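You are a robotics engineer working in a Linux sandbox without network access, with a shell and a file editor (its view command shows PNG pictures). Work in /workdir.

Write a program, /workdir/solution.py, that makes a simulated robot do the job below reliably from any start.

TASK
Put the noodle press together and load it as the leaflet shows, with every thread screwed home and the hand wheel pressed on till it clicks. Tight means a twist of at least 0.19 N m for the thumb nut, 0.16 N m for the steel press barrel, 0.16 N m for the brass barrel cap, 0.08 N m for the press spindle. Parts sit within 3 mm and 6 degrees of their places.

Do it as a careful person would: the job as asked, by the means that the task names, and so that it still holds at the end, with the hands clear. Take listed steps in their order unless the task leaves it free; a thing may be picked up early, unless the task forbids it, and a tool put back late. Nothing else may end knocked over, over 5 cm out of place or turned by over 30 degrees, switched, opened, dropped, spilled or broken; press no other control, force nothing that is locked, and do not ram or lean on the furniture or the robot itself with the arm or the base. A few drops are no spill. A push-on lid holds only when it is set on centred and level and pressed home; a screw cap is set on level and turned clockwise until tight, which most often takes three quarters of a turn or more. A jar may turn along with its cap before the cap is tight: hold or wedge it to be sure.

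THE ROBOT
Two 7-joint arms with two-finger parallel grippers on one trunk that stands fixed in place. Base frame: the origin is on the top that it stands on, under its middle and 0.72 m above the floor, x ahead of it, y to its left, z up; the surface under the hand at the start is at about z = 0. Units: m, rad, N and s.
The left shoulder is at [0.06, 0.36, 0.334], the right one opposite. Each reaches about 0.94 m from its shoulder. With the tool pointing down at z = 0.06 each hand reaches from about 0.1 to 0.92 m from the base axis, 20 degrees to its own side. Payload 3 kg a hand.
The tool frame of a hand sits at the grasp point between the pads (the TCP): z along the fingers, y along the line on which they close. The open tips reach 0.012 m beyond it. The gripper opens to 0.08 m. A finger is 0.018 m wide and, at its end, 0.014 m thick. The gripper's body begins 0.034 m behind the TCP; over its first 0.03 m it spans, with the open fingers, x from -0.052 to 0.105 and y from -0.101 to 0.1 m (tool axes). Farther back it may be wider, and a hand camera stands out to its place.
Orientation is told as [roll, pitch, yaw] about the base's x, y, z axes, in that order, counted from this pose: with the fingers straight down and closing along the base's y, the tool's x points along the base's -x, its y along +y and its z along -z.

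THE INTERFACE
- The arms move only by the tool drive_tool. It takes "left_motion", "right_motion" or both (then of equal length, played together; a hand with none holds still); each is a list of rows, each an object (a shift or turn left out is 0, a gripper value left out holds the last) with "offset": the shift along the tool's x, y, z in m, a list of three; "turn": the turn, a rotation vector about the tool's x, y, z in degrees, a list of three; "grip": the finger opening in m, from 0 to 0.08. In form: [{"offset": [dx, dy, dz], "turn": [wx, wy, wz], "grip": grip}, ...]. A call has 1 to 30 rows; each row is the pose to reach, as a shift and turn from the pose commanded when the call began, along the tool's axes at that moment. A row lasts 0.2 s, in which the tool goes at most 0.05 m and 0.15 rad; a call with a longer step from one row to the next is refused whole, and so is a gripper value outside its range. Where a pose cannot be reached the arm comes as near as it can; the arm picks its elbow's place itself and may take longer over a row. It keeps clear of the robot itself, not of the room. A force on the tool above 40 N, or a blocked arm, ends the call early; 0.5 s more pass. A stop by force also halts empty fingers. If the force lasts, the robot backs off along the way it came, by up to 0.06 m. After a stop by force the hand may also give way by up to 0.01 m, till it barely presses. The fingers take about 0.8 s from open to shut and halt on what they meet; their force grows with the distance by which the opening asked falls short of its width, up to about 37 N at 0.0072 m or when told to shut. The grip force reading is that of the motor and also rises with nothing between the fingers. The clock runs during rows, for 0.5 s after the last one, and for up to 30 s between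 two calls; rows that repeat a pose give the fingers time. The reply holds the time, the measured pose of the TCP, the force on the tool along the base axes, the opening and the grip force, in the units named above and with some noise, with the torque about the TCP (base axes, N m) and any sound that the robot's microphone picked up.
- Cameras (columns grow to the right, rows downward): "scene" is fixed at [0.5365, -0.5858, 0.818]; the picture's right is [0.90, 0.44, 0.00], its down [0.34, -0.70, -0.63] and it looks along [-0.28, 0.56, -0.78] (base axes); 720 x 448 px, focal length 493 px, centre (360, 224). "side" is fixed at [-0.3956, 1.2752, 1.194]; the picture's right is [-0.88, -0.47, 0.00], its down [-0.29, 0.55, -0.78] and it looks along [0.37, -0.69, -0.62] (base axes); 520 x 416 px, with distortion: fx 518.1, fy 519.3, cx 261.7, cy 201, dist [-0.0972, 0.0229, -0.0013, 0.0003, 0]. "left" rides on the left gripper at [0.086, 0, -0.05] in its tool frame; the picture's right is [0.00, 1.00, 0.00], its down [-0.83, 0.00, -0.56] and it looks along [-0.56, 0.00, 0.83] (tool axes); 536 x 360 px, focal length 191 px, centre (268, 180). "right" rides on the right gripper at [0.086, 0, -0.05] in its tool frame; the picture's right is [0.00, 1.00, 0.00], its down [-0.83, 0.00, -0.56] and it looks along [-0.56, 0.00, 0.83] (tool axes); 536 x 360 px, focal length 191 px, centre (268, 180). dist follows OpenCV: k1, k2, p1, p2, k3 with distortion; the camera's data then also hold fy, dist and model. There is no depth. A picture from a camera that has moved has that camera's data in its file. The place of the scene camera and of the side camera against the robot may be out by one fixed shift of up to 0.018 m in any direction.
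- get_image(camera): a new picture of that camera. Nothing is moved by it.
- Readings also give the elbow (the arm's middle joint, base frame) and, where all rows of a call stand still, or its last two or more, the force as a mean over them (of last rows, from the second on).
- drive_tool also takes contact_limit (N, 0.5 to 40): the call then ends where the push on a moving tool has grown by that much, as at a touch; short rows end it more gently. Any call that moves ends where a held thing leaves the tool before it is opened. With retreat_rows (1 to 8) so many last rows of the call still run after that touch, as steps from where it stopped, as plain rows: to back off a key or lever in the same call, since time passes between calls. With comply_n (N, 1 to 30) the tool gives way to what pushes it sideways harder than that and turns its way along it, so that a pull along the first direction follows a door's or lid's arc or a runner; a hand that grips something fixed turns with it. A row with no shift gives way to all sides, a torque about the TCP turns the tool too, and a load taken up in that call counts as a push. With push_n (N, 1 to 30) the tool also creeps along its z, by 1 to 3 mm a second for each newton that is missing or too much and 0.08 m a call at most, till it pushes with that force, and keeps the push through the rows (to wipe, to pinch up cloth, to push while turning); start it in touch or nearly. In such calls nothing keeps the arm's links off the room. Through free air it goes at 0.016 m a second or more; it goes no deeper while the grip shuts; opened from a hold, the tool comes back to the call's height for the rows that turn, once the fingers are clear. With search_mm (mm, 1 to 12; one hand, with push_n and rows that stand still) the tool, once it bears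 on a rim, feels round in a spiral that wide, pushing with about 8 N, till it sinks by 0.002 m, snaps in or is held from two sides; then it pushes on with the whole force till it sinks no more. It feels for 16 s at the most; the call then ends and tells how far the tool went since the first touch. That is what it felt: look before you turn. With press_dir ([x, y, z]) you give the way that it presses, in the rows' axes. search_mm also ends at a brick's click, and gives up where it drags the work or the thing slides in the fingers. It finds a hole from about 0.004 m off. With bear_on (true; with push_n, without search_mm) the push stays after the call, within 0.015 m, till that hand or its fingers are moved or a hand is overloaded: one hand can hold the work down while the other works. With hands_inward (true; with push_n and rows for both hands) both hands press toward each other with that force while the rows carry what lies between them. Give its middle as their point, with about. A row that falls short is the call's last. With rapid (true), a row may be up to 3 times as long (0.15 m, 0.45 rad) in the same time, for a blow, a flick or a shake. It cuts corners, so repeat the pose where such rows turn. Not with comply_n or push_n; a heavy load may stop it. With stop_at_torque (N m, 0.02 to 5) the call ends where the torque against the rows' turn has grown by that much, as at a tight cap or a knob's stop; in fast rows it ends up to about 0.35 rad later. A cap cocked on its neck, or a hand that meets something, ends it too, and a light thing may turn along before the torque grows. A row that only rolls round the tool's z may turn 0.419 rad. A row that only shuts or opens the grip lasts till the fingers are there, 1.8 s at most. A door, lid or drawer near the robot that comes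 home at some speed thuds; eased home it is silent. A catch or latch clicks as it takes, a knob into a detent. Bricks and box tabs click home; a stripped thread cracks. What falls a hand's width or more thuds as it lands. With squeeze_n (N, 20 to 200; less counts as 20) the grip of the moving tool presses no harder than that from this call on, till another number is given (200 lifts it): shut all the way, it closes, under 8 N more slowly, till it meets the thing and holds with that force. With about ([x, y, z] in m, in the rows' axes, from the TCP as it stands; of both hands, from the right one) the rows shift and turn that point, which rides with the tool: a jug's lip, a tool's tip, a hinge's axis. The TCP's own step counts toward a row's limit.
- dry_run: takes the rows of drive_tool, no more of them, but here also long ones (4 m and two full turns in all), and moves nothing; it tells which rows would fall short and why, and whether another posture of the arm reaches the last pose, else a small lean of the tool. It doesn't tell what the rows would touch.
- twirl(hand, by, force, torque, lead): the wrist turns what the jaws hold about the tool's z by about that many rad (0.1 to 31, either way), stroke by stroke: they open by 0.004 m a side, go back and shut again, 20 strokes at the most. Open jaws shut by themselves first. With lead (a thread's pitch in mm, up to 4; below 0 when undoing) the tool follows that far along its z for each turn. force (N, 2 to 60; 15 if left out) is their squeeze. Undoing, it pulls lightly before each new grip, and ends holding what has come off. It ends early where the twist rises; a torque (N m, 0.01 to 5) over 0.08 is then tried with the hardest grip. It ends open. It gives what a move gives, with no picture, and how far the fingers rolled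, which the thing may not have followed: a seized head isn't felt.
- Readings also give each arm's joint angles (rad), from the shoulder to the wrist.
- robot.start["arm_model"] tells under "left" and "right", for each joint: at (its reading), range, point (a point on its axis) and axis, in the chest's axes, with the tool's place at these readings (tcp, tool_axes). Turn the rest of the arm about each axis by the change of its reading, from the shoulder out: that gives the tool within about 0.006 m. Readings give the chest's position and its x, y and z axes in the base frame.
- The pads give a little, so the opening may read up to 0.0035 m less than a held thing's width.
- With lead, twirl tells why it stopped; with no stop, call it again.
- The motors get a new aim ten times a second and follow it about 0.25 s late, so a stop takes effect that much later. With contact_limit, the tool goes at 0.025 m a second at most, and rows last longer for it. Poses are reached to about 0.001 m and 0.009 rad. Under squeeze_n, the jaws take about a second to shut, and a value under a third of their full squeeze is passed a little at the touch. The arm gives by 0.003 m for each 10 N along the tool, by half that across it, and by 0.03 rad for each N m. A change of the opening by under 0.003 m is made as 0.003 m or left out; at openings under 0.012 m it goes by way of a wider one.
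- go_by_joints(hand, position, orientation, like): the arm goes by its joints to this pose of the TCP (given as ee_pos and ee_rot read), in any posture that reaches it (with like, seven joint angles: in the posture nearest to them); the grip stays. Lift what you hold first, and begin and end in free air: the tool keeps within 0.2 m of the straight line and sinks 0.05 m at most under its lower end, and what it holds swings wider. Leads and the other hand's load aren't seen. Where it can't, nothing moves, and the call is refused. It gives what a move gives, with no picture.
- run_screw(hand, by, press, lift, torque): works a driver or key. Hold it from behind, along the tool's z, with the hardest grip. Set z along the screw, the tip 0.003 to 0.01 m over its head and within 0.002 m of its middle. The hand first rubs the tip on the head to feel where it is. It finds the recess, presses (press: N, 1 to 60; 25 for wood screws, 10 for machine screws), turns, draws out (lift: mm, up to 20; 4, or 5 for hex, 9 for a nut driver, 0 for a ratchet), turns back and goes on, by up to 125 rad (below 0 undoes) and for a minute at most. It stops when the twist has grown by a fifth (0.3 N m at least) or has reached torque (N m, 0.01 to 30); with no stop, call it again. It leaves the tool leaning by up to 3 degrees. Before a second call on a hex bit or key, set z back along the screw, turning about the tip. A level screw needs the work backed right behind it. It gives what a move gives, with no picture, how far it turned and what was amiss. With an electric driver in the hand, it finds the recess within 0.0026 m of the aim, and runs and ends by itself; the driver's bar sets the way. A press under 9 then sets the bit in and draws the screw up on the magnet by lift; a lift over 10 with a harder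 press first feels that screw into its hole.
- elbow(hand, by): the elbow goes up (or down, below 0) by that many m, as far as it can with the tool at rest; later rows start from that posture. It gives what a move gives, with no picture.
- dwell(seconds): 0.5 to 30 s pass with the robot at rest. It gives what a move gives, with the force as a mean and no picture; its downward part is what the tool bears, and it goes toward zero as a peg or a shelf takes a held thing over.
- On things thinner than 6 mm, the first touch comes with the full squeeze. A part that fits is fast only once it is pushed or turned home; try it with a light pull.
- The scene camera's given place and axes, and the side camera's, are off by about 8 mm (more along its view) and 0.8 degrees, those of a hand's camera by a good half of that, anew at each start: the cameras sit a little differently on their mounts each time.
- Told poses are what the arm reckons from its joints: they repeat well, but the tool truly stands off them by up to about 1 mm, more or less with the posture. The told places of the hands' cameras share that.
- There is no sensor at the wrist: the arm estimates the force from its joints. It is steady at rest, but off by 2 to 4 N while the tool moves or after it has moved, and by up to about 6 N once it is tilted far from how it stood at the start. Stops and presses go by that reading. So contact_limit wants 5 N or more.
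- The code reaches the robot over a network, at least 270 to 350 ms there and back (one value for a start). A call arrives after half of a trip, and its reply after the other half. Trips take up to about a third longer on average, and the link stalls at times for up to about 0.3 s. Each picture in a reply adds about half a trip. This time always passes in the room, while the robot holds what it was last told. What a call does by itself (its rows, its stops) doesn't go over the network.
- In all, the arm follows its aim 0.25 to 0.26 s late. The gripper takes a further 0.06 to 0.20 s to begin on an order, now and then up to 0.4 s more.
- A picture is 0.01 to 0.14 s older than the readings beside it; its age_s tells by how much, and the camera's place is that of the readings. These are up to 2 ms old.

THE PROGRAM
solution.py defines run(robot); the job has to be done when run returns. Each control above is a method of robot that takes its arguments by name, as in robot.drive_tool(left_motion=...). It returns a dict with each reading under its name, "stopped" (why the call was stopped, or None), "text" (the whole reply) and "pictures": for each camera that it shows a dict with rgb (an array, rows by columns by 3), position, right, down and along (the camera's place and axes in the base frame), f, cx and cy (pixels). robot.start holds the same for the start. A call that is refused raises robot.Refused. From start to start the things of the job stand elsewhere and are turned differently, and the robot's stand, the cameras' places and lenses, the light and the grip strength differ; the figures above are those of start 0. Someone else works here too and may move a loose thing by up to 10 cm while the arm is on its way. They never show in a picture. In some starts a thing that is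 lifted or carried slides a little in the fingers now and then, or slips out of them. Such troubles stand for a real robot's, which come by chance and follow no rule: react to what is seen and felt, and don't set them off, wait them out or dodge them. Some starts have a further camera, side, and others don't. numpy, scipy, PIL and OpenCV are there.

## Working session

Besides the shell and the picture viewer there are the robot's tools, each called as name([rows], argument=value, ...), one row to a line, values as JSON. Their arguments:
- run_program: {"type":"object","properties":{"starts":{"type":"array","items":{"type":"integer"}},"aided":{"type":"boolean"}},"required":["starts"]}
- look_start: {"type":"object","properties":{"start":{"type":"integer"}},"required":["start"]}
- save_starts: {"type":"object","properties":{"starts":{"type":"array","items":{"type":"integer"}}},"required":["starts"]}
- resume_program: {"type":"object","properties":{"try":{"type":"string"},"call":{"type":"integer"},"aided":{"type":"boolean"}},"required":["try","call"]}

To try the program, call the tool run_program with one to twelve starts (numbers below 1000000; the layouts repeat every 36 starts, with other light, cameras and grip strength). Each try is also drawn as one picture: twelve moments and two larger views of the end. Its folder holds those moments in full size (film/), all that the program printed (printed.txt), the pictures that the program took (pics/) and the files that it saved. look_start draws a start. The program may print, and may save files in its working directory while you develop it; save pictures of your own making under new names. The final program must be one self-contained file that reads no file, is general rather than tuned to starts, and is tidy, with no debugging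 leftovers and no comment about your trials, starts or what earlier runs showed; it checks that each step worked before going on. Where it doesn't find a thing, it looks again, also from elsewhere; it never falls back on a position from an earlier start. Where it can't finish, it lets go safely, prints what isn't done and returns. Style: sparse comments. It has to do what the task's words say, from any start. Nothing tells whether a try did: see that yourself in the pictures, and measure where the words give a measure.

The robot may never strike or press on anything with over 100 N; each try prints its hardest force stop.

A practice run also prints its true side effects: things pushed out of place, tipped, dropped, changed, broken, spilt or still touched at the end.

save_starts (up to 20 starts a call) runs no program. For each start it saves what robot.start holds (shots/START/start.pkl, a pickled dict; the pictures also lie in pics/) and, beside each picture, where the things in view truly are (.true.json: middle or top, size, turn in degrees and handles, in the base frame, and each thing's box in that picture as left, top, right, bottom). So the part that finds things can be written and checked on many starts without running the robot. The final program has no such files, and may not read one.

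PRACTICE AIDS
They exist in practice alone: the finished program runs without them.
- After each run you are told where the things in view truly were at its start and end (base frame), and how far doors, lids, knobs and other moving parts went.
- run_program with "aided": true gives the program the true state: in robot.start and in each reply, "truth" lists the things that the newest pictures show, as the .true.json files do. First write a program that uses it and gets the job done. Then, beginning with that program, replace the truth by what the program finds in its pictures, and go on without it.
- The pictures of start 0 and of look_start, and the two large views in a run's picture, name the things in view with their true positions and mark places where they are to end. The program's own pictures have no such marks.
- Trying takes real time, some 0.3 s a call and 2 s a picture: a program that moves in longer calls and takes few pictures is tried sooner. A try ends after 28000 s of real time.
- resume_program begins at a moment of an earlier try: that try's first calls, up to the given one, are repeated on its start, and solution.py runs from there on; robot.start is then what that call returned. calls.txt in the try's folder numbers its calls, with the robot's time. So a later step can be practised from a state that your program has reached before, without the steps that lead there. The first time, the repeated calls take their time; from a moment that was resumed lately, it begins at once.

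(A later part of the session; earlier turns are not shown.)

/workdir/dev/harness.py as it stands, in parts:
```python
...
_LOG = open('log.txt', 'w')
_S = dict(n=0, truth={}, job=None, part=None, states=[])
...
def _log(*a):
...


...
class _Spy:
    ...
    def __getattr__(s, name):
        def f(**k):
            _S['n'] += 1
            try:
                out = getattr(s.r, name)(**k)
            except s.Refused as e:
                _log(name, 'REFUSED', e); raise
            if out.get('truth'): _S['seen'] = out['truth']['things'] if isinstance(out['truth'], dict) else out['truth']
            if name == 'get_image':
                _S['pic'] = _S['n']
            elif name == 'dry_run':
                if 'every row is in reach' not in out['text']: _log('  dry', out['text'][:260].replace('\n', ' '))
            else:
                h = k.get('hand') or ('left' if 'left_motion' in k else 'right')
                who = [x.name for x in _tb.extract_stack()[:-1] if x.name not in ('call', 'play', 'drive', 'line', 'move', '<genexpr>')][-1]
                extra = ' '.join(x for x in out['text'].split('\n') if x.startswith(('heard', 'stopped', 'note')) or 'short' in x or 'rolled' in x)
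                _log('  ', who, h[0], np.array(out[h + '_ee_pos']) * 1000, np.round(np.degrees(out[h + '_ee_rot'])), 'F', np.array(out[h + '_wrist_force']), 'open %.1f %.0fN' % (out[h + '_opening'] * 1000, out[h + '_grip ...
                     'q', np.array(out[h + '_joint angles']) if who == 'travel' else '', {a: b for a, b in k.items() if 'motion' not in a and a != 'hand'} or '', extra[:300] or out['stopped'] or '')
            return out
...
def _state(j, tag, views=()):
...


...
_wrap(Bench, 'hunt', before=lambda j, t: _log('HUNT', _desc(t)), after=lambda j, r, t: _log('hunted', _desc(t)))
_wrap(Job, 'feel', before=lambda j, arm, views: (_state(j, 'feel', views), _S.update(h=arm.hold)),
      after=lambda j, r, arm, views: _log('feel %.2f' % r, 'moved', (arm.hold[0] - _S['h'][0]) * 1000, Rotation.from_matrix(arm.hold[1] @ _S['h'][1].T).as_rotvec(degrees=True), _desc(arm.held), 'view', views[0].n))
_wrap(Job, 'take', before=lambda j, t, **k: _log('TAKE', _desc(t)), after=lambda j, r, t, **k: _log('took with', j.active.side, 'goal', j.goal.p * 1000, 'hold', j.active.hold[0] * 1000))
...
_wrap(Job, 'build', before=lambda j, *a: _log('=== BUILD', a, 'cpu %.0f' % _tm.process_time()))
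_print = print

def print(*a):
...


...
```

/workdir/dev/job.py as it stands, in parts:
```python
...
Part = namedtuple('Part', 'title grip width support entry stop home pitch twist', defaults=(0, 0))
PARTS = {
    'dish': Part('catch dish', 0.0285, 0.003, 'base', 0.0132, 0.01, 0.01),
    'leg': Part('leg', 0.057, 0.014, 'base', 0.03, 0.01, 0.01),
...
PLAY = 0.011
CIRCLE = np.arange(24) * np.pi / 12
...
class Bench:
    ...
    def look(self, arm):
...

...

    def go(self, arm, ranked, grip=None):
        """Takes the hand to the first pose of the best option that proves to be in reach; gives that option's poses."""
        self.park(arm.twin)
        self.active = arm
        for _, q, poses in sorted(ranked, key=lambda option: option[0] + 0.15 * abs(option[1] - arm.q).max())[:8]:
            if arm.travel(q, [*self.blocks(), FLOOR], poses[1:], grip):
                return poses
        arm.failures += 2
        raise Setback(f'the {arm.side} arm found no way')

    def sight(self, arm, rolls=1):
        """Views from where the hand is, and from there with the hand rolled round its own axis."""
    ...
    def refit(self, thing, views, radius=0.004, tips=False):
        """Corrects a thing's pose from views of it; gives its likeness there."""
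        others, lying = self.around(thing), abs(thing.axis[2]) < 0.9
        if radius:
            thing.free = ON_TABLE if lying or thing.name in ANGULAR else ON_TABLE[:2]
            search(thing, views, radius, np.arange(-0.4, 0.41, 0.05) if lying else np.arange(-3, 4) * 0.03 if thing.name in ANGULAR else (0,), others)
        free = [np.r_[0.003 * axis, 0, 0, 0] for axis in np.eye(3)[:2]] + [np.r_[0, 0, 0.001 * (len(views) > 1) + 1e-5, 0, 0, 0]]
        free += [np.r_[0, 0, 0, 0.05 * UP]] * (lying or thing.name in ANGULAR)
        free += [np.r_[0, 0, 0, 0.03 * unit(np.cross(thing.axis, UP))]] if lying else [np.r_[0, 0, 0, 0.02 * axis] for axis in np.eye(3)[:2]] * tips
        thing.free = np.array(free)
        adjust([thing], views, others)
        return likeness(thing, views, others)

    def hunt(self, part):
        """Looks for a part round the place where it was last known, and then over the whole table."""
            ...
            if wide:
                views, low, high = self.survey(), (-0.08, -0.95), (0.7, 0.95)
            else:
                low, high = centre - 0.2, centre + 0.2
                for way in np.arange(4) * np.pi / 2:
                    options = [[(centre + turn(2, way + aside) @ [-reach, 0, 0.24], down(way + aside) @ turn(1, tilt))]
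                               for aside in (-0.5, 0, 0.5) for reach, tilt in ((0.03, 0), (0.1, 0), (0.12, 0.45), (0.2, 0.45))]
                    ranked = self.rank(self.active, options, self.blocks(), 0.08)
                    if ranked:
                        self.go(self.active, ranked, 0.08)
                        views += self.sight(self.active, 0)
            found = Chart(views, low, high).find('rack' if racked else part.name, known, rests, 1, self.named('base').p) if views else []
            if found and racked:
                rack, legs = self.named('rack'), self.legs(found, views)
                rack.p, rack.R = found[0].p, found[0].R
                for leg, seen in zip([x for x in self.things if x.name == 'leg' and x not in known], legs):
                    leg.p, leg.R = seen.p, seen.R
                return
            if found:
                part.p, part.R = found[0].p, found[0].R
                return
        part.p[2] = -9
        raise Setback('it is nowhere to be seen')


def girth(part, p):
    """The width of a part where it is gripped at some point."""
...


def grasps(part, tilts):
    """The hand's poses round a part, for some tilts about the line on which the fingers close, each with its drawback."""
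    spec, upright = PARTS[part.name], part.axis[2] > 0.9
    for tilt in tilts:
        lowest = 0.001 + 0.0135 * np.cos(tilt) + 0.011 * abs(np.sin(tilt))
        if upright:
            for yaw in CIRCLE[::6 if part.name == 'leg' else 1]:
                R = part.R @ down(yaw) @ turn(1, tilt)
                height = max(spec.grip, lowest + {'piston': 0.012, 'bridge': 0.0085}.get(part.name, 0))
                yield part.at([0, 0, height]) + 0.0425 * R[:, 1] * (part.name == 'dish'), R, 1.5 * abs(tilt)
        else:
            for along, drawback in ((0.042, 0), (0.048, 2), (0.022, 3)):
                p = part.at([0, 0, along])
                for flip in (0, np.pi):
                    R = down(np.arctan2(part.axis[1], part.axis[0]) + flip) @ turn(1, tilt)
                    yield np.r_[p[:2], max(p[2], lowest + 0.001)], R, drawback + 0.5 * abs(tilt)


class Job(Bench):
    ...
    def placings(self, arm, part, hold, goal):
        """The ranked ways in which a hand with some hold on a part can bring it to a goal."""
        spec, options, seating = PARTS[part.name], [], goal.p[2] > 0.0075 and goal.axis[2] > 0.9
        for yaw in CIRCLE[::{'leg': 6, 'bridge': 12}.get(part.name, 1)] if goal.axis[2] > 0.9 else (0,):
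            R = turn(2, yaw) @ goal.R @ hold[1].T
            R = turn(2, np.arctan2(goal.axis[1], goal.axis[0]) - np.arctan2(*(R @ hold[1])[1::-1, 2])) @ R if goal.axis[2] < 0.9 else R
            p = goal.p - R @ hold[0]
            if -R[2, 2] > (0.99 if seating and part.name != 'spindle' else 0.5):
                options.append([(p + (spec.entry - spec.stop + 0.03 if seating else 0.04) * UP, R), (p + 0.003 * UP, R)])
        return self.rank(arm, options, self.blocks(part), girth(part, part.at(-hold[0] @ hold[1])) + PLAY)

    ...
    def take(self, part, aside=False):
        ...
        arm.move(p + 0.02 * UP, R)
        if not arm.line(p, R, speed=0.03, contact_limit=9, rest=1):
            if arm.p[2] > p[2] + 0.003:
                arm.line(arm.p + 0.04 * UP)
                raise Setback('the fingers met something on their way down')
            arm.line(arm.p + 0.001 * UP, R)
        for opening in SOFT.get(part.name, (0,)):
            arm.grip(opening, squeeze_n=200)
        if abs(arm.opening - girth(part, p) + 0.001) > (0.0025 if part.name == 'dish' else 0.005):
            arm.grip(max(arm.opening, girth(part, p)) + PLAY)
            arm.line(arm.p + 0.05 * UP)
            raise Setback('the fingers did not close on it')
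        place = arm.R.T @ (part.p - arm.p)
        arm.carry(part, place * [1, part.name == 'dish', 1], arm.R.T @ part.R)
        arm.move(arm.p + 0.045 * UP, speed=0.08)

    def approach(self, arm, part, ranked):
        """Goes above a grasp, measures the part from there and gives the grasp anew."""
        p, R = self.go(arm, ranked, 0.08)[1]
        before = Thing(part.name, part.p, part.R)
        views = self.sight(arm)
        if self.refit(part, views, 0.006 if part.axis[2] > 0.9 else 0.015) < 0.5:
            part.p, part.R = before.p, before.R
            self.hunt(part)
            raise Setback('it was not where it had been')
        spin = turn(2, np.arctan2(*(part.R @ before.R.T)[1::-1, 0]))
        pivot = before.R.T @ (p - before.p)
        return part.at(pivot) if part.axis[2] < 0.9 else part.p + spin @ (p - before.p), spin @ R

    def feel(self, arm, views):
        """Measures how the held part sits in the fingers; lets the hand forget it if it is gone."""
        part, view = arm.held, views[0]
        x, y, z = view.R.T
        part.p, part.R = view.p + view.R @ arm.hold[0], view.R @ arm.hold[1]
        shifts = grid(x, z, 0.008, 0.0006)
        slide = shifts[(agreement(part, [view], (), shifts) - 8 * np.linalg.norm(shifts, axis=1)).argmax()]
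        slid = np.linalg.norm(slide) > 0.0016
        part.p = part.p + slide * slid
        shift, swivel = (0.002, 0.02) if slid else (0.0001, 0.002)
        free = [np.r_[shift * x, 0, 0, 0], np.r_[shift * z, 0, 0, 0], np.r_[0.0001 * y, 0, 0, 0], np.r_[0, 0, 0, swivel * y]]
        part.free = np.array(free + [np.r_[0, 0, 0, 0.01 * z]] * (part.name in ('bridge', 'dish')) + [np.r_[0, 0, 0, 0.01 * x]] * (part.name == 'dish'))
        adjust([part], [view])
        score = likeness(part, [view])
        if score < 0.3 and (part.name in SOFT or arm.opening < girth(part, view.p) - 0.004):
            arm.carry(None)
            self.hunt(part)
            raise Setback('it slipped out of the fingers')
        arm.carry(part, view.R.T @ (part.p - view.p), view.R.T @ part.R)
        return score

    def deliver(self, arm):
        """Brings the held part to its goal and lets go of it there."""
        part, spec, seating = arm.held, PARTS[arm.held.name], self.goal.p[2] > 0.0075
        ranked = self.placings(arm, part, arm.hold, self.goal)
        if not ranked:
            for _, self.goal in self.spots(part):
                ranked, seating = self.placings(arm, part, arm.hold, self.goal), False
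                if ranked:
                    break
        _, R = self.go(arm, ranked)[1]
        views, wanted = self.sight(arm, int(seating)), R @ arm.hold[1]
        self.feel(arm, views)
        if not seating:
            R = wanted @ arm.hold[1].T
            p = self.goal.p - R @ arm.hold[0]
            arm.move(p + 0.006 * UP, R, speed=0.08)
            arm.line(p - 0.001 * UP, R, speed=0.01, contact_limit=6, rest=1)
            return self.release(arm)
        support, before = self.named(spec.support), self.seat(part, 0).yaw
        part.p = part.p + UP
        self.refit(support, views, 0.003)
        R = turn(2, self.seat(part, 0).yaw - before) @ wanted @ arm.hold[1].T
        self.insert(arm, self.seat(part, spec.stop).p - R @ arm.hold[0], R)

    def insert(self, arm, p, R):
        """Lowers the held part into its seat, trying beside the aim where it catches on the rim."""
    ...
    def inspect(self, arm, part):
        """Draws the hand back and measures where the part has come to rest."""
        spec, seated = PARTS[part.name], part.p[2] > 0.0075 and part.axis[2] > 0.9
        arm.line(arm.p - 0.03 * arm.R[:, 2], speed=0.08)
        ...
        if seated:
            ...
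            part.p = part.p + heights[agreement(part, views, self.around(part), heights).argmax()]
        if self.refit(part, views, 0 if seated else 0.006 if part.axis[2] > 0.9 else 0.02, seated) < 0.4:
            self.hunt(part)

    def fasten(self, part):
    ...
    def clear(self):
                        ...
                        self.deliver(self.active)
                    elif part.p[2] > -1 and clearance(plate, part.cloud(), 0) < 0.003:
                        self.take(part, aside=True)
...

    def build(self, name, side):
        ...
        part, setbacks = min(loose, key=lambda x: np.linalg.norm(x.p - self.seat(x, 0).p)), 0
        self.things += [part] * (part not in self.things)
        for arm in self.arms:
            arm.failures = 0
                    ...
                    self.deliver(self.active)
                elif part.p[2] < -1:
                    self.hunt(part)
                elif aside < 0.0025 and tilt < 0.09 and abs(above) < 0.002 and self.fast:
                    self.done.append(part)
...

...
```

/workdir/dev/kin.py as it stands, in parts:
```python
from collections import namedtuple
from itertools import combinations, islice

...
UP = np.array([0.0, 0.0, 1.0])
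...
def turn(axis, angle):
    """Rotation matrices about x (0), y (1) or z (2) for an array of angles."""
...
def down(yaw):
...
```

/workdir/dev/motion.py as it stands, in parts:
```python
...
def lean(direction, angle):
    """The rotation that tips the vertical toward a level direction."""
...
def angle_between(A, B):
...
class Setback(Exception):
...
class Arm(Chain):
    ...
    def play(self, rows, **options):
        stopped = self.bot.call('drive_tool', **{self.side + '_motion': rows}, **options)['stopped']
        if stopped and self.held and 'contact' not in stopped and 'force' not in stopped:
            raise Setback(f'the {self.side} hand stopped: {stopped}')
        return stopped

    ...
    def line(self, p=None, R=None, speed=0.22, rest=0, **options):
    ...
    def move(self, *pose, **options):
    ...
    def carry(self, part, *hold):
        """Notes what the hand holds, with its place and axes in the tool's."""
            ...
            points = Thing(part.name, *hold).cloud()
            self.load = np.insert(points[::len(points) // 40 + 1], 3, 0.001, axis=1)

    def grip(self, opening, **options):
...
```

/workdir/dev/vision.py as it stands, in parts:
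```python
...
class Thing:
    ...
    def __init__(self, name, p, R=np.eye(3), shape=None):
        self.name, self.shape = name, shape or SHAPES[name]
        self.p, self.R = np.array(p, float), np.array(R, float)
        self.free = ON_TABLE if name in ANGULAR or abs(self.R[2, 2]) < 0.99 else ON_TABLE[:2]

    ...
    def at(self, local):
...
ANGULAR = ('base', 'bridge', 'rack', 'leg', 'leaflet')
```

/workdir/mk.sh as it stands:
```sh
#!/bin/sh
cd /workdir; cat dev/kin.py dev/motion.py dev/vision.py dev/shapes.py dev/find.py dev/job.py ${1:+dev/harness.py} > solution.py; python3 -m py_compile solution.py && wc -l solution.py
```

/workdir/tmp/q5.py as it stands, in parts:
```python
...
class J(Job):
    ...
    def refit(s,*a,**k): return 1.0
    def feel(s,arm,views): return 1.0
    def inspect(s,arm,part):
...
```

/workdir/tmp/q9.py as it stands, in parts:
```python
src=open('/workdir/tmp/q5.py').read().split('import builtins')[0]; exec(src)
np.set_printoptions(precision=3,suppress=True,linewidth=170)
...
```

resume_program(try="020_start21", call=107, aided=true)

```text
start 21: the program ran to its end; ended at 299 s after 96 calls; force stops 0; side effects: none; picture: runs/021_start21/film.png
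truly, at the start (base frame, m): press leg middle [0.415, 0.25, 0.048], turned -90.0 degrees; press leg middle [0.415, 0.2, 0.048], turned -90.0 degrees; green catch dish middle [0.302, 0.159, 0.011], turned 171.0 degrees; blue press bridge middle [0.426, 0.02, 0.01], turned -109.0 degrees; pierced brass die middle [0.124, -0.031, 0.004], turned -164.0 degrees; red seal ring middle [0.2, -0.04, 0.004], turned -160.0 degrees; rice dough plug middle [0.367, -0.283, 0.017], turned 52.0 degrees; wooden piston middle [0.197, 0.088, 0.011], turned -55.0 degrees; thumb nut middle [0.31, 0.244, 0.008], turned -32.0 degrees; thumb nut middle [0.135, 0.05, 0.008], turned 157.0 degrees; steel press barrel middle [0.314, -0.364, 0.032], turned 7.0 degrees; brass barrel cap middle [0.267, -0.242, 0.013], turned 81.0 degrees; press spindle middle [0.51, 0.307, 0.011], turned 151.0 degrees; black hand wheel middle [0.446, -0.296, 0.009], turned -79.0 degrees; leaflet middle [0.627, 0.023, 0.121], turned -90.0 degrees; pan support middle [0.357, 0.413, 0.048], turned 0.0 degrees
truly, at the end (base frame, m): press leg middle [0.415, 0.25, 0.048], turned -90.0 degrees; press leg middle [0.415, 0.2, 0.048], turned -90.0 degrees; green catch dish middle [0.325, 0.189, 0.011], turned -171.0 degrees; blue press bridge middle [0.426, 0.02, 0.01], turned -109.0 degrees; pierced brass die middle [0.124, -0.031, 0.004], turned -164.0 degrees; red seal ring middle [0.2, -0.04, 0.004], turned -160.0 degrees; rice dough plug middle [0.367, -0.283, 0.017], turned 52.0 degrees; wooden piston middle [0.197, 0.088, 0.011], turned -55.0 degrees; thumb nut middle [0.31, 0.244, 0.008], turned -32.0 degrees; thumb nut middle [0.135, 0.05, 0.008], turned 157.0 degrees; steel press barrel middle [0.314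, -0.364, 0.032], turned 7.0 degrees; brass barrel cap middle [0.267, -0.242, 0.013], turned 81.0 degrees; press spindle middle [0.51, 0.307, 0.011], turned 151.0 degrees; black hand wheel middle [0.446, -0.296, 0.009], turned -79.0 degrees; leg rack middle [0.415, 0.2, 0.011], turned -90.0 degrees; pan support middle [0.357, 0.369, 0.048], turned 0.0 degrees
z 0.029 tilt 0 open 4.4 -> 0.0 Fz 1.1 [0.2 0.  0.5] stop stopped in row 4 (right hand): the held thing left down at 3.8 | [-0.7  0.7  0. ] t0 | [-10.6  -4.9   0. ] t0 | [-19.8  -5.7   0. ] t0
z 0.025 tilt 0 open 7.2 -> 5.1 Fz 2.7 [0.2 0.4 1.5] stop None down at 3.9 | [-0.7 -0.7  1. ] t1 | [ 6.4 -0.7 21. ] t26 | [-2.1 -0.7  0. ] t0
z 0.021 tilt 0 open 8.9 -> 5.1 Fz 3.8 [0.4 0.7 2.5] stop None down at 32.8 | [0. 0. 1.] t1 | [ 6.4  0.7 20. ] t29 | [ 4.9 -0.7  0. ] t0
z 0.027 tilt 0.15 open 5.7 -> 4.7 Fz 2.7 [ 0.5 -0.1  0.4] stop None down at 1.8 | [-0.7 -0.7  0. ] t0 | [ 3.5 -0.7 27. ] t18 | [-1.4 -0.   0. ] t0
z 0.023 tilt 0.15 open 7.0 -> 4.9 Fz 2.8 [0.1 0.9 1.7] stop None down at 2.7 | [-0.7 -0.7  1. ] t1 | [ 2.8  0.  26. ] t20 | [-0.7 -0.7  0. ] t0
z 0.025 tilt 0.3 open 5.5 -> 4.9 Fz 0.8 [0.1 0.3 0.3] stop None down at 1.8 | [-2.1 -0.7  0. ] t0 | [ 0.  0. 33.] t9 | [-1.4 -0.   0. ] t0
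z 0.021 tilt 0.3 open 6.3 -> 4.9 Fz 3.0 [0.1 0.9 1.5] stop None down at 3.2 | [-0.7 -0.7  1. ] t1 | [ 1.4  0.  31. ] t13 | [-2.1 -0.7  0. ] t0
z 0.031 tilt 0 open 3.4 -> 0.0 Fz 0.6 [0.1 0.  0.3] stop stopped in row 4 (right hand): the held thing left down at 2.4 | [-0.7 -0.7  0. ] t0 | [-9.2  3.5  0. ] t0 | [-14.8   3.5   0. ] t0
```

```bash
cd /workdir
python3 - <<'EOF'
s=open('dev/job.py').read()
s=s.replace("Part('catch dish', 0.0285, 0.003,","Part('catch dish', 0.024, 0.0065,")
s=s.replace("""        if upright:
            for yaw in CIRCLE[::6 if part.name == 'leg' else 1]:
                R = part.R @ down(yaw) @ turn(1, tilt)
                height = max(spec.grip, lowest + {'piston': 0.012, 'bridge': 0.0085}.get(part.name, 0))
                yield part.at([0, 0, height]) + 0.0425 * R[:, 1] * (part.name == 'dish'), R, 1.5 * abs(tilt)
""","""        if upright and part.name == 'dish':
            for yaw, side, slant in product(CIRCLE[::2], (-1, 1), (0.35, 0.15)):
                R = part.R @ down(yaw)
                wall = part.at([0, 0, spec.grip]) + side * R[:, 1] * (0.04 + 0.009 * slant)
                yield wall, lean(side * R[:, 1], slant) @ R @ turn(1, tilt), 1.5 * abs(tilt) + 4 * (0.35 - slant)
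        elif upright:
            height = max(spec.grip, lowest + {'piston': 0.012, 'bridge': 0.0085}.get(part.name, 0))
            for yaw in CIRCLE[::6 if part.name == 'leg' else 1]:
                yield part.at([0, 0, height]), part.R @ down(yaw) @ turn(1, tilt), 1.5 * abs(tilt)
""")
s=s.replace("if -R[2, 2] > (0.99 if seating and part.name != 'spindle' else 0.5):","if -R[2, 2] > (0.99 if seating and part.name not in ('spindle', 'dish') else 0.5):")
s=s.replace("""> (0.0025 if part.name == 'dish' else 0.005):
            arm.grip(max(arm.opening, girth(part, p)) + PLAY)
            arm.line(arm.p + 0.05 * UP)
            raise Setback('the fingers did not close on it')
""","""> min(0.005, girth(part, p) / 2):
            arm.grip(max(arm.opening, girth(part, p)) + PLAY)
            arm.line(arm.p + 0.05 * UP)
            part.sure = False
            raise Setback('the fingers did not close on it')
""")
s=s.replace("""        arm.move(arm.p + 0.045 * UP, speed=0.08)
""","""        arm.move(arm.p + 0.045 * UP, speed=0.08, rest=1)
        self.feel(arm, self.look(arm))
""")
s=s.replace("""            part.p, part.R = before.p, before.R
            self.hunt(part)
            raise Setback('it was not where it had been')""","""            part.p, part.R, part.sure = before.p, before.R, False
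            raise Setback('it was not where it had been')""")
s=s.replace("""    def feel(self, arm, views):
        \"\"\"Measures how the held part sits in the fingers; lets the hand forget it if it is gone.\"\"\"
        part, view = arm.held, views[0]
        x, y, z = view.R.T
        part.p, part.R = view.p + view.R @ arm.hold[0], view.R @ arm.hold[1]
""","""    def feel(self, arm, view):
        \"\"\"Measures how the held part sits in the fingers.\"\"\"
        part, (x, y, z) = arm.held, view.R.T
        part.p, part.R = view.p + view.R @ arm.hold[0], view.R @ arm.hold[1]
        if part.name == 'dish':
            return 1
""")
s=s.replace(""" * (part.name in ('bridge', 'dish')) + [np.r_[0, 0, 0, 0.01 * x]] * (part.name == 'dish'))""",""" * (part.name == 'bridge'))""")
s=s.replace("""            arm.carry(None)
            self.hunt(part)
            raise Setback('it slipped out of the fingers')
""","""            arm.lose()
""")
s=s.replace("self.feel(arm, views)","self.feel(arm, views[0])")
s=s.replace("views, wanted = self.sight(arm, int(seating)), R @ arm.hold[1]","views, wanted = self.sight(arm, int(seating and part.name != 'dish')), R @ arm.hold[1]")
s=s.replace("for axis in np.eye(3)[:2]] * tips","for axis in np.eye(3)[:2]] * bool(tips)").replace("* (lying or thing.name in ANGULAR)","* bool(lying or thing.name in ANGULAR)")
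s=s.replace("""        if self.refit(part, views, 0 if seated else 0.006 if part.axis[2] > 0.9 else 0.02, seated) < 0.4:
            self.hunt(part)
""","""        part.sure = self.refit(part, views, 0 if seated else 0.006 if part.axis[2] > 0.9 else 0.02, seated) > 0.4
""")
s=s.replace("""                elif part.p[2] < -1:
                    self.hunt(part)
                elif aside""","""                elif not part.sure:
                    self.hunt(part)
                elif aside""")
s=s.replace("""                    elif part.p[2] > -1 and clearance""","""                    elif not part.sure:
                        self.hunt(part)
                    elif clearance""")
s=s.replace("""        self.things += [part] * (part not in self.things)
""","""        if part not in self.things:
            part.sure = False
            self.things.append(part)
""")
s=s.replace("""                    leg.p, leg.R = seen.p, seen.R
                return""","""                    leg.p, leg.R, leg.sure = seen.p, seen.R, True
                return""")
s=s.replace("""                part.p, part.R = found[0].p, found[0].R
                return""","""                part.p, part.R, part.sure = found[0].p, found[0].R, True
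                return""")
s=s.replace("""                    if ranked:
                        self.go(self.active, ranked, 0.08)
                        views += self.sight(self.active, 0)
""","""                    if ranked and self.go(self.active, ranked, 0.08, False):
                        views += self.sight(self.active, 0)
""")
s=s.replace("def go(self, arm, ranked, grip=None):","def go(self, arm, ranked, grip=None, needed=True):")
s=s.replace("""        arm.failures += 2
        raise Setback(f'the {arm.side} arm found no way')""","""        if needed:
            arm.failures += 2
            raise Setback(f'the {arm.side} arm found no way')""")
open('dev/job.py','w').write(s)

s=open('dev/kin.py').read()
s=s.replace("import combinations, islice","import combinations, islice, product"); open('dev/kin.py','w').write(s)
s=open('dev/vision.py').read()
s=s.replace("""        self.p, self.R = np.array(p, float), np.array(R, float)
        self.free =""","""        self.p, self.R, self.sure = np.array(p, float), np.array(R, float), True
        self.free =""")
open('dev/vision.py','w').write(s)
s=open('dev/motion.py').read()
s=s.replace("""        if stopped and self.held and 'contact' not in stopped and 'force' not in stopped:
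            raise Setback(f'the {self.side} hand stopped: {stopped}')
""","""        if self.held and 'left the tool' in (stopped or ''):
            self.lose()
""")
s=s.replace("""            self.load = np.insert(points[::len(points) // 40 + 1], 3, 0.001, axis=1)
""","""            self.load = np.insert(points[::len(points) // 40 + 1], 3, 0.015 if part.name == 'dish' else 0.001, axis=1)

    def lose(self):
        part = self.held
        part.p, part.sure = (self.p + self.R @ self.hold[0]) * [1, 1, 0], False
        self.carry(None)
        raise Setback('it is not in the fingers')
""")
open('dev/motion.py','w').write(s)

s=open('dev/harness.py').read()
s=s.replace("_S['pic'] = _S['n']","_S['pic'] = _S.get('pic', -1) + 1")
s=s.replace("before=lambda j, arm, views: (_state(j, 'feel', views), _S.update(h=arm.hold))","before=lambda j, arm, view: (_state(j, 'feel', [view]), _S.update(h=arm.hold))").replace("after=lambda j, r, arm, views: _log('feel","after=lambda j, r, arm, view: _log('feel").replace("'view', views[0].n","'view', view.n")
s=s.replace("_print = print","""_line = Arm.line


def _newline(a, p=None, R=None, *x, **k):
    r = _line(a, p, R, *x, **k)
    if p is not None: _LOG.write('                 miss %s %.1f mrad\\n' % ((a.p - p) * 1000, 0 if R is None else angle_between(a.R, R) * 1000))
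    return r


Arm.line = _newline
_print = print""")
open('dev/harness.py','w').write(s)
s=open('tmp/q5.py').read()
s=s.replace("def feel(s,arm,views)","def feel(s,arm,view)")
open('tmp/q5.py','w').write(s)
EOF
export OMP_NUM_THREADS=1; python3 tmp/q5.py "[37,63]"; ./mk.sh dev; python3 - <<'EOF'
import resource
import numpy,cv2
print(resource.getrusage(0).ru_maxrss/1000)
from scipy.spatial.transform import Rotation
print(resource.getrusage(0).ru_maxrss/1000)
EOF
free -m
```

```text
37 1 OK cpu 9 sim 1249 calls 501 pics 129 r l r r r r r r l l r l r r
63 27 OK cpu 30 sim 1270 calls 531 pics 137 r r r r r r l l l l relay dough l l l r relay spindle r r
1566 solution.py
43.86
79.036
               total        used        free      shared  buff/cache   available
Mem:            3984         373        3533          13         300        3610
Swap:              0           0           0
```

run_program(starts=[0,1,4,21,26,30], aided=true)

```text
start 0: the program ran to its end; ended at 1622 s after 785 calls; force stops 0; side effects: none; picture: runs/022_start0/film.png
truly, at the start (base frame, m): press leg middle [0.416, 0.234, 0.048], turned -91.0 degrees; press leg middle [0.415, 0.184, 0.048], turned -91.0 degrees; green catch dish middle [0.257, 0.207, 0.011], turned 97.0 degrees; blue press bridge middle [0.131, 0.044, 0.01], turned 65.0 degrees; pierced brass die middle [0.132, 0.192, 0.004], turned -177.0 degrees; red seal ring middle [0.177, -0.137, 0.004], turned 112.0 degrees; rice dough plug middle [0.09, -0.206, 0.017], turned -176.0 degrees; wooden piston middle [0.411, -0.071, 0.011], turned 120.0 degrees; thumb nut middle [0.377, 0.338, 0.008], turned -34.0 degrees; thumb nut middle [0.353, 0.281, 0.008], turned -72.0 degrees; steel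 press barrel middle [0.35, -0.34, 0.032], turned -34.0 degrees; brass barrel cap middle [0.285, -0.158, 0.013], turned 107.0 degrees; press spindle middle [0.221, 0.336, 0.011], turned -13.0 degrees; black hand wheel middle [0.41, -0.235, 0.009], turned -149.0 degrees; leaflet middle [0.61, 0.027, 0.121], turned -87.0 degrees; pan support middle [0.357, 0.463, 0.048], turned 0.0 degrees
truly, at the end (base frame, m): press leg middle [0.315, 0.118, 0.053], turned -93.0 degrees; press leg middle [0.315, -0.018, 0.053], turned -92.0 degrees; green catch dish middle [0.316, 0.051, 0.021], turned 81.0 degrees; blue press bridge middle [0.315, 0.049, 0.084], turned 91.0 degrees; pierced brass die middle [0.315, 0.05, 0.088], turned 140.0 degrees; red seal ring middle [0.171, -0.129, 0.004], turned 108.0 degrees; rice dough plug middle [0.09, -0.206, 0.017], turned -176.0 degrees; wooden piston middle [0.411, -0.071, 0.011], turned 120.0 degrees; thumb nut middle [0.315, 0.118, 0.091], turned -89.0 degrees; thumb nut middle [0.315, -0.018, 0.091], turned -86.0 degrees; steel press barrel middle [0.35, -0.34, 0.032], turned -34.0 degrees; brass barrel cap middle [0.285, -0.158, 0.013], turned 107.0 degrees; press spindle middle [0.221, 0.336, 0.011], turned -13.0 degrees; black hand wheel middle [0.41, -0.235, 0.009], turned -149.0 degrees; pan support middle [0.357, 0.551, 0.048], turned 0.0 degrees; burner frame middle [0.326, 0.72, 0.023], turned -90.0 degrees
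truly, parts that move: second left window handle turns from 0 (shut) to 90 (open) degrees: 0 at the start, 0 to 0 on the way, 0 at the end
497 die: it is not in the fingers
569 seal ring: it is not in the fingers
605 seal ring: it is not in the fingers
636 seal ring: it is not in the fingers
662 seal ring: it is not in the fingers
693 seal ring: it is not in the fingers
724 seal ring: it is not in the fingers
755 seal ring: it is not in the fingers
781 seal ring: it is not in the fingers
785 not done: seal ring, barrel, dough, piston, barrel cap, spindle, hand wheel
t 1622 cpu 51 rss 272

start 1: the program ran to its end; ended at 2210 s after 690 calls; force stops 0; side effects: none; picture: runs/022_start1/film.png
truly, at the start (base frame, m): press leg middle [0.433, 0.349, 0.048], turned -91.0 degrees; press leg middle [0.432, 0.299, 0.048], turned -91.0 degrees; green catch dish middle [0.211, 0.193, 0.011], turned 40.0 degrees; blue press bridge middle [0.428, 0.078, 0.01], turned -93.0 degrees; pierced brass die middle [0.234, -0.011, 0.004], turned 109.0 degrees; red seal ring middle [0.416, -0.268, 0.004], turned 22.0 degrees; rice dough plug middle [0.231, -0.214, 0.017], turned -44.0 degrees; wooden piston middle [0.17, 0.076, 0.011], turned -146.0 degrees; thumb nut middle [0.285, 0.328, 0.008], turned -116.0 degrees; thumb nut middle [0.368, 0.317, 0.008], turned -101.0 degrees; steel press barrel middle [0.148, -0.114, 0.032], turned 93.0 degrees; brass barrel cap middle [0.234, -0.133, 0.013], turned -11.0 degrees; press spindle middle [0.344, 0.248, 0.011], turned -55.0 degrees; black hand wheel middle [0.39, -0.071, 0.009], turned -171.0 degrees; leaflet middle [0.611, 0.03, 0.121], turned -86.0 degrees; pan support middle [0.357, 0.469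, 0.048], turned 0.0 degrees
truly, at the end (base frame, m): press leg middle [0.315, 0.168, 0.053], turned -93.0 degrees; press leg middle [0.315, 0.032, 0.053], turned 178.0 degrees; green catch dish middle [0.316, 0.099, 0.021], turned 26.0 degrees; blue press bridge middle [0.315, 0.1, 0.084], turned -89.0 degrees; pierced brass die middle [0.234, -0.011, 0.004], turned 109.0 degrees; red seal ring middle [0.416, -0.268, 0.004], turned 22.0 degrees; rice dough plug middle [0.231, -0.214, 0.017], turned -44.0 degrees; wooden piston middle [0.17, 0.076, 0.011], turned -146.0 degrees; thumb nut middle [0.315, 0.168, 0.091], turned -101.0 degrees; thumb nut middle [0.315, 0.032, 0.091], turned -54.0 degrees; steel press barrel middle [0.148, -0.114, 0.032], turned 93.0 degrees; brass barrel cap middle [0.234, -0.133, 0.013], turned -11.0 degrees; press spindle middle [0.344, 0.248, 0.011], turned -55.0 degrees; black hand wheel middle [0.39, -0.071, 0.009], turned -171.0 degrees; leaflet middle [0.459, -0.84, 0.121], turned -90.0 degrees; burner frame middle [0.326, 0.77, 0.023], turned -90.0 degrees
133 leg: the right arm was held up on its way
690 not done: thumb nut, die, seal ring, barrel, dough, piston, barrel cap, spindle, hand wheel
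t 2210 cpu 47 rss 266

start 4: the program ran to its end; ended at 963 s after 701 calls; force stops 0; side effects: none; picture: runs/022_start4/film.png
truly, at the start (base frame, m): press leg middle [0.421, 0.267, 0.048], turned -88.0 degrees; press leg middle [0.423, 0.217, 0.048], turned -88.0 degrees; green catch dish middle [0.161, 0.087, 0.011], turned -47.0 degrees; blue press bridge middle [0.426, 0.024, 0.01], turned 102.0 degrees; pierced brass die middle [0.084, -0.178, 0.004], turned -162.0 degrees; red seal ring middle [0.424, -0.397, 0.004], turned 25.0 degrees; rice dough plug middle [0.168, -0.075, 0.017], turned 168.0 degrees; wooden piston middle [0.316, -0.294, 0.011], turned -83.0 degrees; thumb nut middle [0.287, 0.207, 0.008], turned -164.0 degrees; thumb nut middle [0.29, 0.299, 0.008], turned -58.0 degrees; steel press barrel middle [0.368, -0.197, 0.032], turned 152.0 degrees; brass barrel cap middle [0.178, -0.184, 0.013], turned 101.0 degrees; press spindle middle [0.327, 0.136, 0.011], turned 164.0 degrees; black hand wheel middle [0.32, -0.36, 0.009], turned -171.0 degrees; leaflet middle [0.616, -0.041, 0.121], turned -89.0 degrees; pan support middle [0.357, 0.501, 0.048], turned 0.0 degrees
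truly, at the end (base frame, m): press leg middle [0.203, 0.033, 0.007], turned 85.0 degrees; press leg middle [0.315, -0.068, 0.053], turned -180.0 degrees; green catch dish middle [0.315, 0.001, 0.021], turned -32.0 degrees; blue press bridge middle [0.426, 0.024, 0.01], turned 102.0 degrees; pierced brass die middle [0.084, -0.178, 0.004], turned -162.0 degrees; red seal ring middle [0.424, -0.397, 0.004], turned 25.0 degrees; rice dough plug middle [0.168, -0.075, 0.017], turned 168.0 degrees; wooden piston middle [0.316, -0.294, 0.011], turned -83.0 degrees; thumb nut middle [0.287, 0.207, 0.008], turned -164.0 degrees; thumb nut middle [0.29, 0.299, 0.008], turned -58.0 degrees; steel press barrel middle [0.368, -0.197, 0.032], turned 152.0 degrees; brass barrel cap middle [0.178, -0.184, 0.013], turned 101.0 degrees; press spindle middle [0.327, 0.136, 0.011], turned 164.0 degrees; black hand wheel middle [0.32, -0.36, 0.009], turned -171.0 degrees; burner frame middle [0.326, 0.67, 0.023], turned -90.0 degrees; pan support middle [0.357, 0.501, 0.048], turned 0.0 degrees
truly, parts that move: second left window handle turns from 0 (shut) to 90 (open) degrees: 0 at the start, 0 to 0 on the way, 0 at the end
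303 leg: it would not go in
357 leg: it would not go in
411 leg: it would not go in
465 leg: it would not go in
519 leg: it would not go in
573 leg: it would not go in
627 leg: it would not go in
681 leg: it would not go in
701 not done: leg, bridge, thumb nut, thumb nut, die, seal ring, barrel, dough, piston, barrel cap, spindle, hand 
t 963 cpu 36 rss 279

start 21: the program ran to its end; ended at 1381 s after 889 calls; force stops 0; side effects: none; picture: runs/022_start21/film.png
truly, at the start (base frame, m): press leg middle [0.415, 0.25, 0.048], turned -90.0 degrees; press leg middle [0.415, 0.2, 0.048], turned -90.0 degrees; green catch dish middle [0.302, 0.159, 0.011], turned 171.0 degrees; blue press bridge middle [0.426, 0.02, 0.01], turned -109.0 degrees; pierced brass die middle [0.124, -0.031, 0.004], turned -164.0 degrees; red seal ring middle [0.2, -0.04, 0.004], turned -160.0 degrees; rice dough plug middle [0.367, -0.283, 0.017], turned 52.0 degrees; wooden piston middle [0.197, 0.088, 0.011], turned -55.0 degrees; thumb nut middle [0.31, 0.244, 0.008], turned -32.0 degrees; thumb nut middle [0.135, 0.05, 0.008], turned 157.0 degrees; steel press barrel middle [0.314, -0.364, 0.032], turned 7.0 degrees; brass barrel cap middle [0.267, -0.242, 0.013], turned 81.0 degrees; press spindle middle [0.51, 0.307, 0.011], turned 151.0 degrees; black hand wheel middle [0.446, -0.296, 0.009], turned -79.0 degrees; leaflet middle [0.627, 0.023, 0.121], turned -90.0 degrees; pan support middle [0.357, 0.413, 0.048], turned 0.0 degrees
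truly, at the end (base frame, m): press leg middle [0.315, -0.068, 0.053], turned -92.0 degrees; press leg middle [0.315, 0.068, 0.053], turned -90.0 degrees; green catch dish middle [0.316, 0.0, 0.021], turned -22.0 degrees; blue press bridge middle [0.315, 0.0, 0.084], turned -90.0 degrees; pierced brass die middle [0.124, -0.031, 0.004], turned -164.0 degrees; red seal ring middle [0.2, -0.04, 0.004], turned -160.0 degrees; rice dough plug middle [0.367, -0.283, 0.017], turned 52.0 degrees; wooden piston middle [0.197, 0.088, 0.011], turned -55.0 degrees; thumb nut middle [0.44, 0.001, 0.008], turned -112.0 degrees; thumb nut middle [0.315, -0.068, 0.091], turned 44.0 degrees; steel press barrel middle [0.314, -0.364, 0.032], turned 7.0 degrees; brass barrel cap middle [0.267, -0.242, 0.013], turned 81.0 degrees; press spindle middle [0.51, 0.307, 0.011], turned 151.0 degrees; black hand wheel middle [0.446, -0.296, 0.009], turned -79.0 degrees; burner frame middle [0.326, 0.67, 0.023], turned -90.0 degrees; small dough ball middle [0.22, -0.725, 0.021], turned -20.0 degrees
153 leg: it was not where it had been
374 thumb nut: it is not in the fingers
889 not done: thumb nut, die, seal ring, barrel, dough, piston, barrel cap, spindle, hand wheel
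t 1380 cpu 50 rss 262

start 26: the program ran to its end; ended at 1272 s after 868 calls; force stops 0; side effects: none; picture: runs/022_start26/film.png
truly, at the start (base frame, m): press leg middle [0.416, 0.283, 0.048], turned -67.0 degrees; press leg middle [0.435, 0.237, 0.048], turned -67.0 degrees; green catch dish middle [0.309, 0.22, 0.011], turned -79.0 degrees; blue press bridge middle [0.423, -0.006, 0.01], turned -88.0 degrees; pierced brass die middle [0.384, -0.158, 0.004], turned 15.0 degrees; red seal ring middle [0.19, 0.081, 0.004], turned 164.0 degrees; rice dough plug middle [0.451, -0.197, 0.017], turned -82.0 degrees; wooden piston middle [0.458, -0.264, 0.011], turned -178.0 degrees; thumb nut middle [0.077, 0.132, 0.008], turned -19.0 degrees; thumb nut middle [0.206, -0.047, 0.008], turned -78.0 degrees; steel press barrel middle [0.372, -0.34, 0.032], turned 89.0 degrees; brass barrel cap middle [0.297, -0.211, 0.013], turned 159.0 degrees; press spindle middle [0.243, -0.131, 0.011], turned -25.0 degrees; black hand wheel middle [0.257, -0.367, 0.009], turned -166.0 degrees; leaflet middle [0.626, -0.142, 0.121], turned -91.0 degrees; leg rack middle [0.435, 0.237, 0.011], turned -67.0 degrees
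truly, at the end (base frame, m): press leg middle [0.315, 0.068, 0.053], turned -90.0 degrees; press leg middle [0.315, -0.068, 0.053], turned -90.0 degrees; green catch dish middle [0.316, -0.001, 0.021], turned 88.0 degrees; blue press bridge middle [0.315, 0.001, 0.084], turned -90.0 degrees; pierced brass die middle [0.384, -0.158, 0.004], turned 15.0 degrees; red seal ring middle [0.19, 0.081, 0.004], turned 164.0 degrees; rice dough plug middle [0.451, -0.197, 0.017], turned -82.0 degrees; wooden piston middle [0.458, -0.264, 0.011], turned -178.0 degrees; thumb nut middle [0.077, 0.132, 0.008], turned -19.0 degrees; thumb nut middle [0.121, -0.188, 0.014], turned 5.0 degrees; steel press barrel middle [0.372, -0.34, 0.032], turned 89.0 degrees; brass barrel cap middle [0.297, -0.211, 0.013], turned 159.0 degrees; press spindle middle [0.243, -0.131, 0.011], turned -25.0 degrees; black hand wheel middle [0.257, -0.367, 0.009], turned -166.0 degrees; burner frame middle [0.326, 0.67, 0.023], turned -90.0 degrees; small dough ball middle [0.22, -0.725, 0.021], turned -20.0 degrees
362 thumb nut: it is nowhere to be seen
434 thumb nut: it is nowhere to be seen
506 thumb nut: it is nowhere to be seen
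578 thumb nut: it is nowhere to be seen
650 thumb nut: it is nowhere to be seen
722 thumb nut: it is nowhere to be seen
794 thumb nut: it is nowhere to be seen
866 thumb nut: it is nowhere to be seen
868 not done: thumb nut, thumb nut, die, seal ring, barrel, dough, piston, barrel cap, spindle, hand wheel
t 1272 cpu 51 rss 267

start 30: the program ran to its end; ended at 920 s after 662 calls; force stops 0; side effects: none; picture: runs/022_start30/film.png
truly, at the start (base frame, m): press leg middle [0.436, 0.239, 0.048], turned -93.0 degrees; press leg middle [0.434, 0.189, 0.048], turned -93.0 degrees; green catch dish middle [0.285, 0.203, 0.011], turned -113.0 degrees; blue press bridge middle [0.434, -0.02, 0.01], turned -93.0 degrees; pierced brass die middle [0.247, -0.179, 0.004], turned 73.0 degrees; red seal ring middle [0.262, -0.257, 0.004], turned 56.0 degrees; rice dough plug middle [0.434, -0.252, 0.017], turned 81.0 degrees; wooden piston middle [0.189, -0.063, 0.011], turned 109.0 degrees; thumb nut middle [0.17, 0.089, 0.008], turned 127.0 degrees; thumb nut middle [0.252, 0.3, 0.008], turned -121.0 degrees; steel press barrel middle [0.333, -0.334, 0.032], turned 86.0 degrees; brass barrel cap middle [0.327, -0.133, 0.013], turned 5.0 degrees; press spindle middle [0.478, 0.347, 0.011], turned -138.0 degrees; black hand wheel middle [0.125, -0.179, 0.009], turned 162.0 degrees; leaflet middle [0.608, -0.021, 0.121], turned -89.0 degrees; pan support middle [0.357, 0.457, 0.048], turned 0.0 degrees
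truly, at the end (base frame, m): press leg middle [0.436, 0.239, 0.048], turned -93.0 degrees; press leg middle [0.434, 0.189, 0.048], turned -93.0 degrees; green catch dish middle [0.322, 0.011, 0.025], turned -122.0 degrees; blue press bridge middle [0.434, -0.02, 0.01], turned -93.0 degrees; pierced brass die middle [0.247, -0.179, 0.004], turned 73.0 degrees; red seal ring middle [0.262, -0.257, 0.004], turned 56.0 degrees; rice dough plug middle [0.434, -0.252, 0.017], turned 81.0 degrees; wooden piston middle [0.189, -0.063, 0.011], turned 109.0 degrees; thumb nut middle [0.17, 0.089, 0.008], turned 127.0 degrees; thumb nut middle [0.252, 0.3, 0.008], turned -121.0 degrees; steel press barrel middle [0.333, -0.334, 0.032], turned 86.0 degrees; brass barrel cap middle [0.327, -0.133, 0.013], turned 5.0 degrees; press spindle middle [0.478, 0.347, 0.011], turned -138.0 degrees; black hand wheel middle [0.125, -0.179, 0.009], turned 162.0 degrees; burner frame middle [0.326, 0.67, 0.023], turned -90.0 degrees; small dough ball middle [0.22, -0.725, 0.021], turned -20.0 degrees
138 catch dish: it is not in the fingers
228 catch dish: it is nowhere to be seen
300 catch dish: it is nowhere to be seen
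372 catch dish: it is nowhere to be seen
444 catch dish: it is nowhere to be seen
516 catch dish: it is nowhere to be seen
588 catch dish: it is nowhere to be seen
660 catch dish: it is nowhere to be seen
662 not done: catch dish, leg, leg, bridge, thumb nut, thumb nut, die, seal ring, barrel, dough, piston, barrel ca
t 920 cpu 50 rss 276
```

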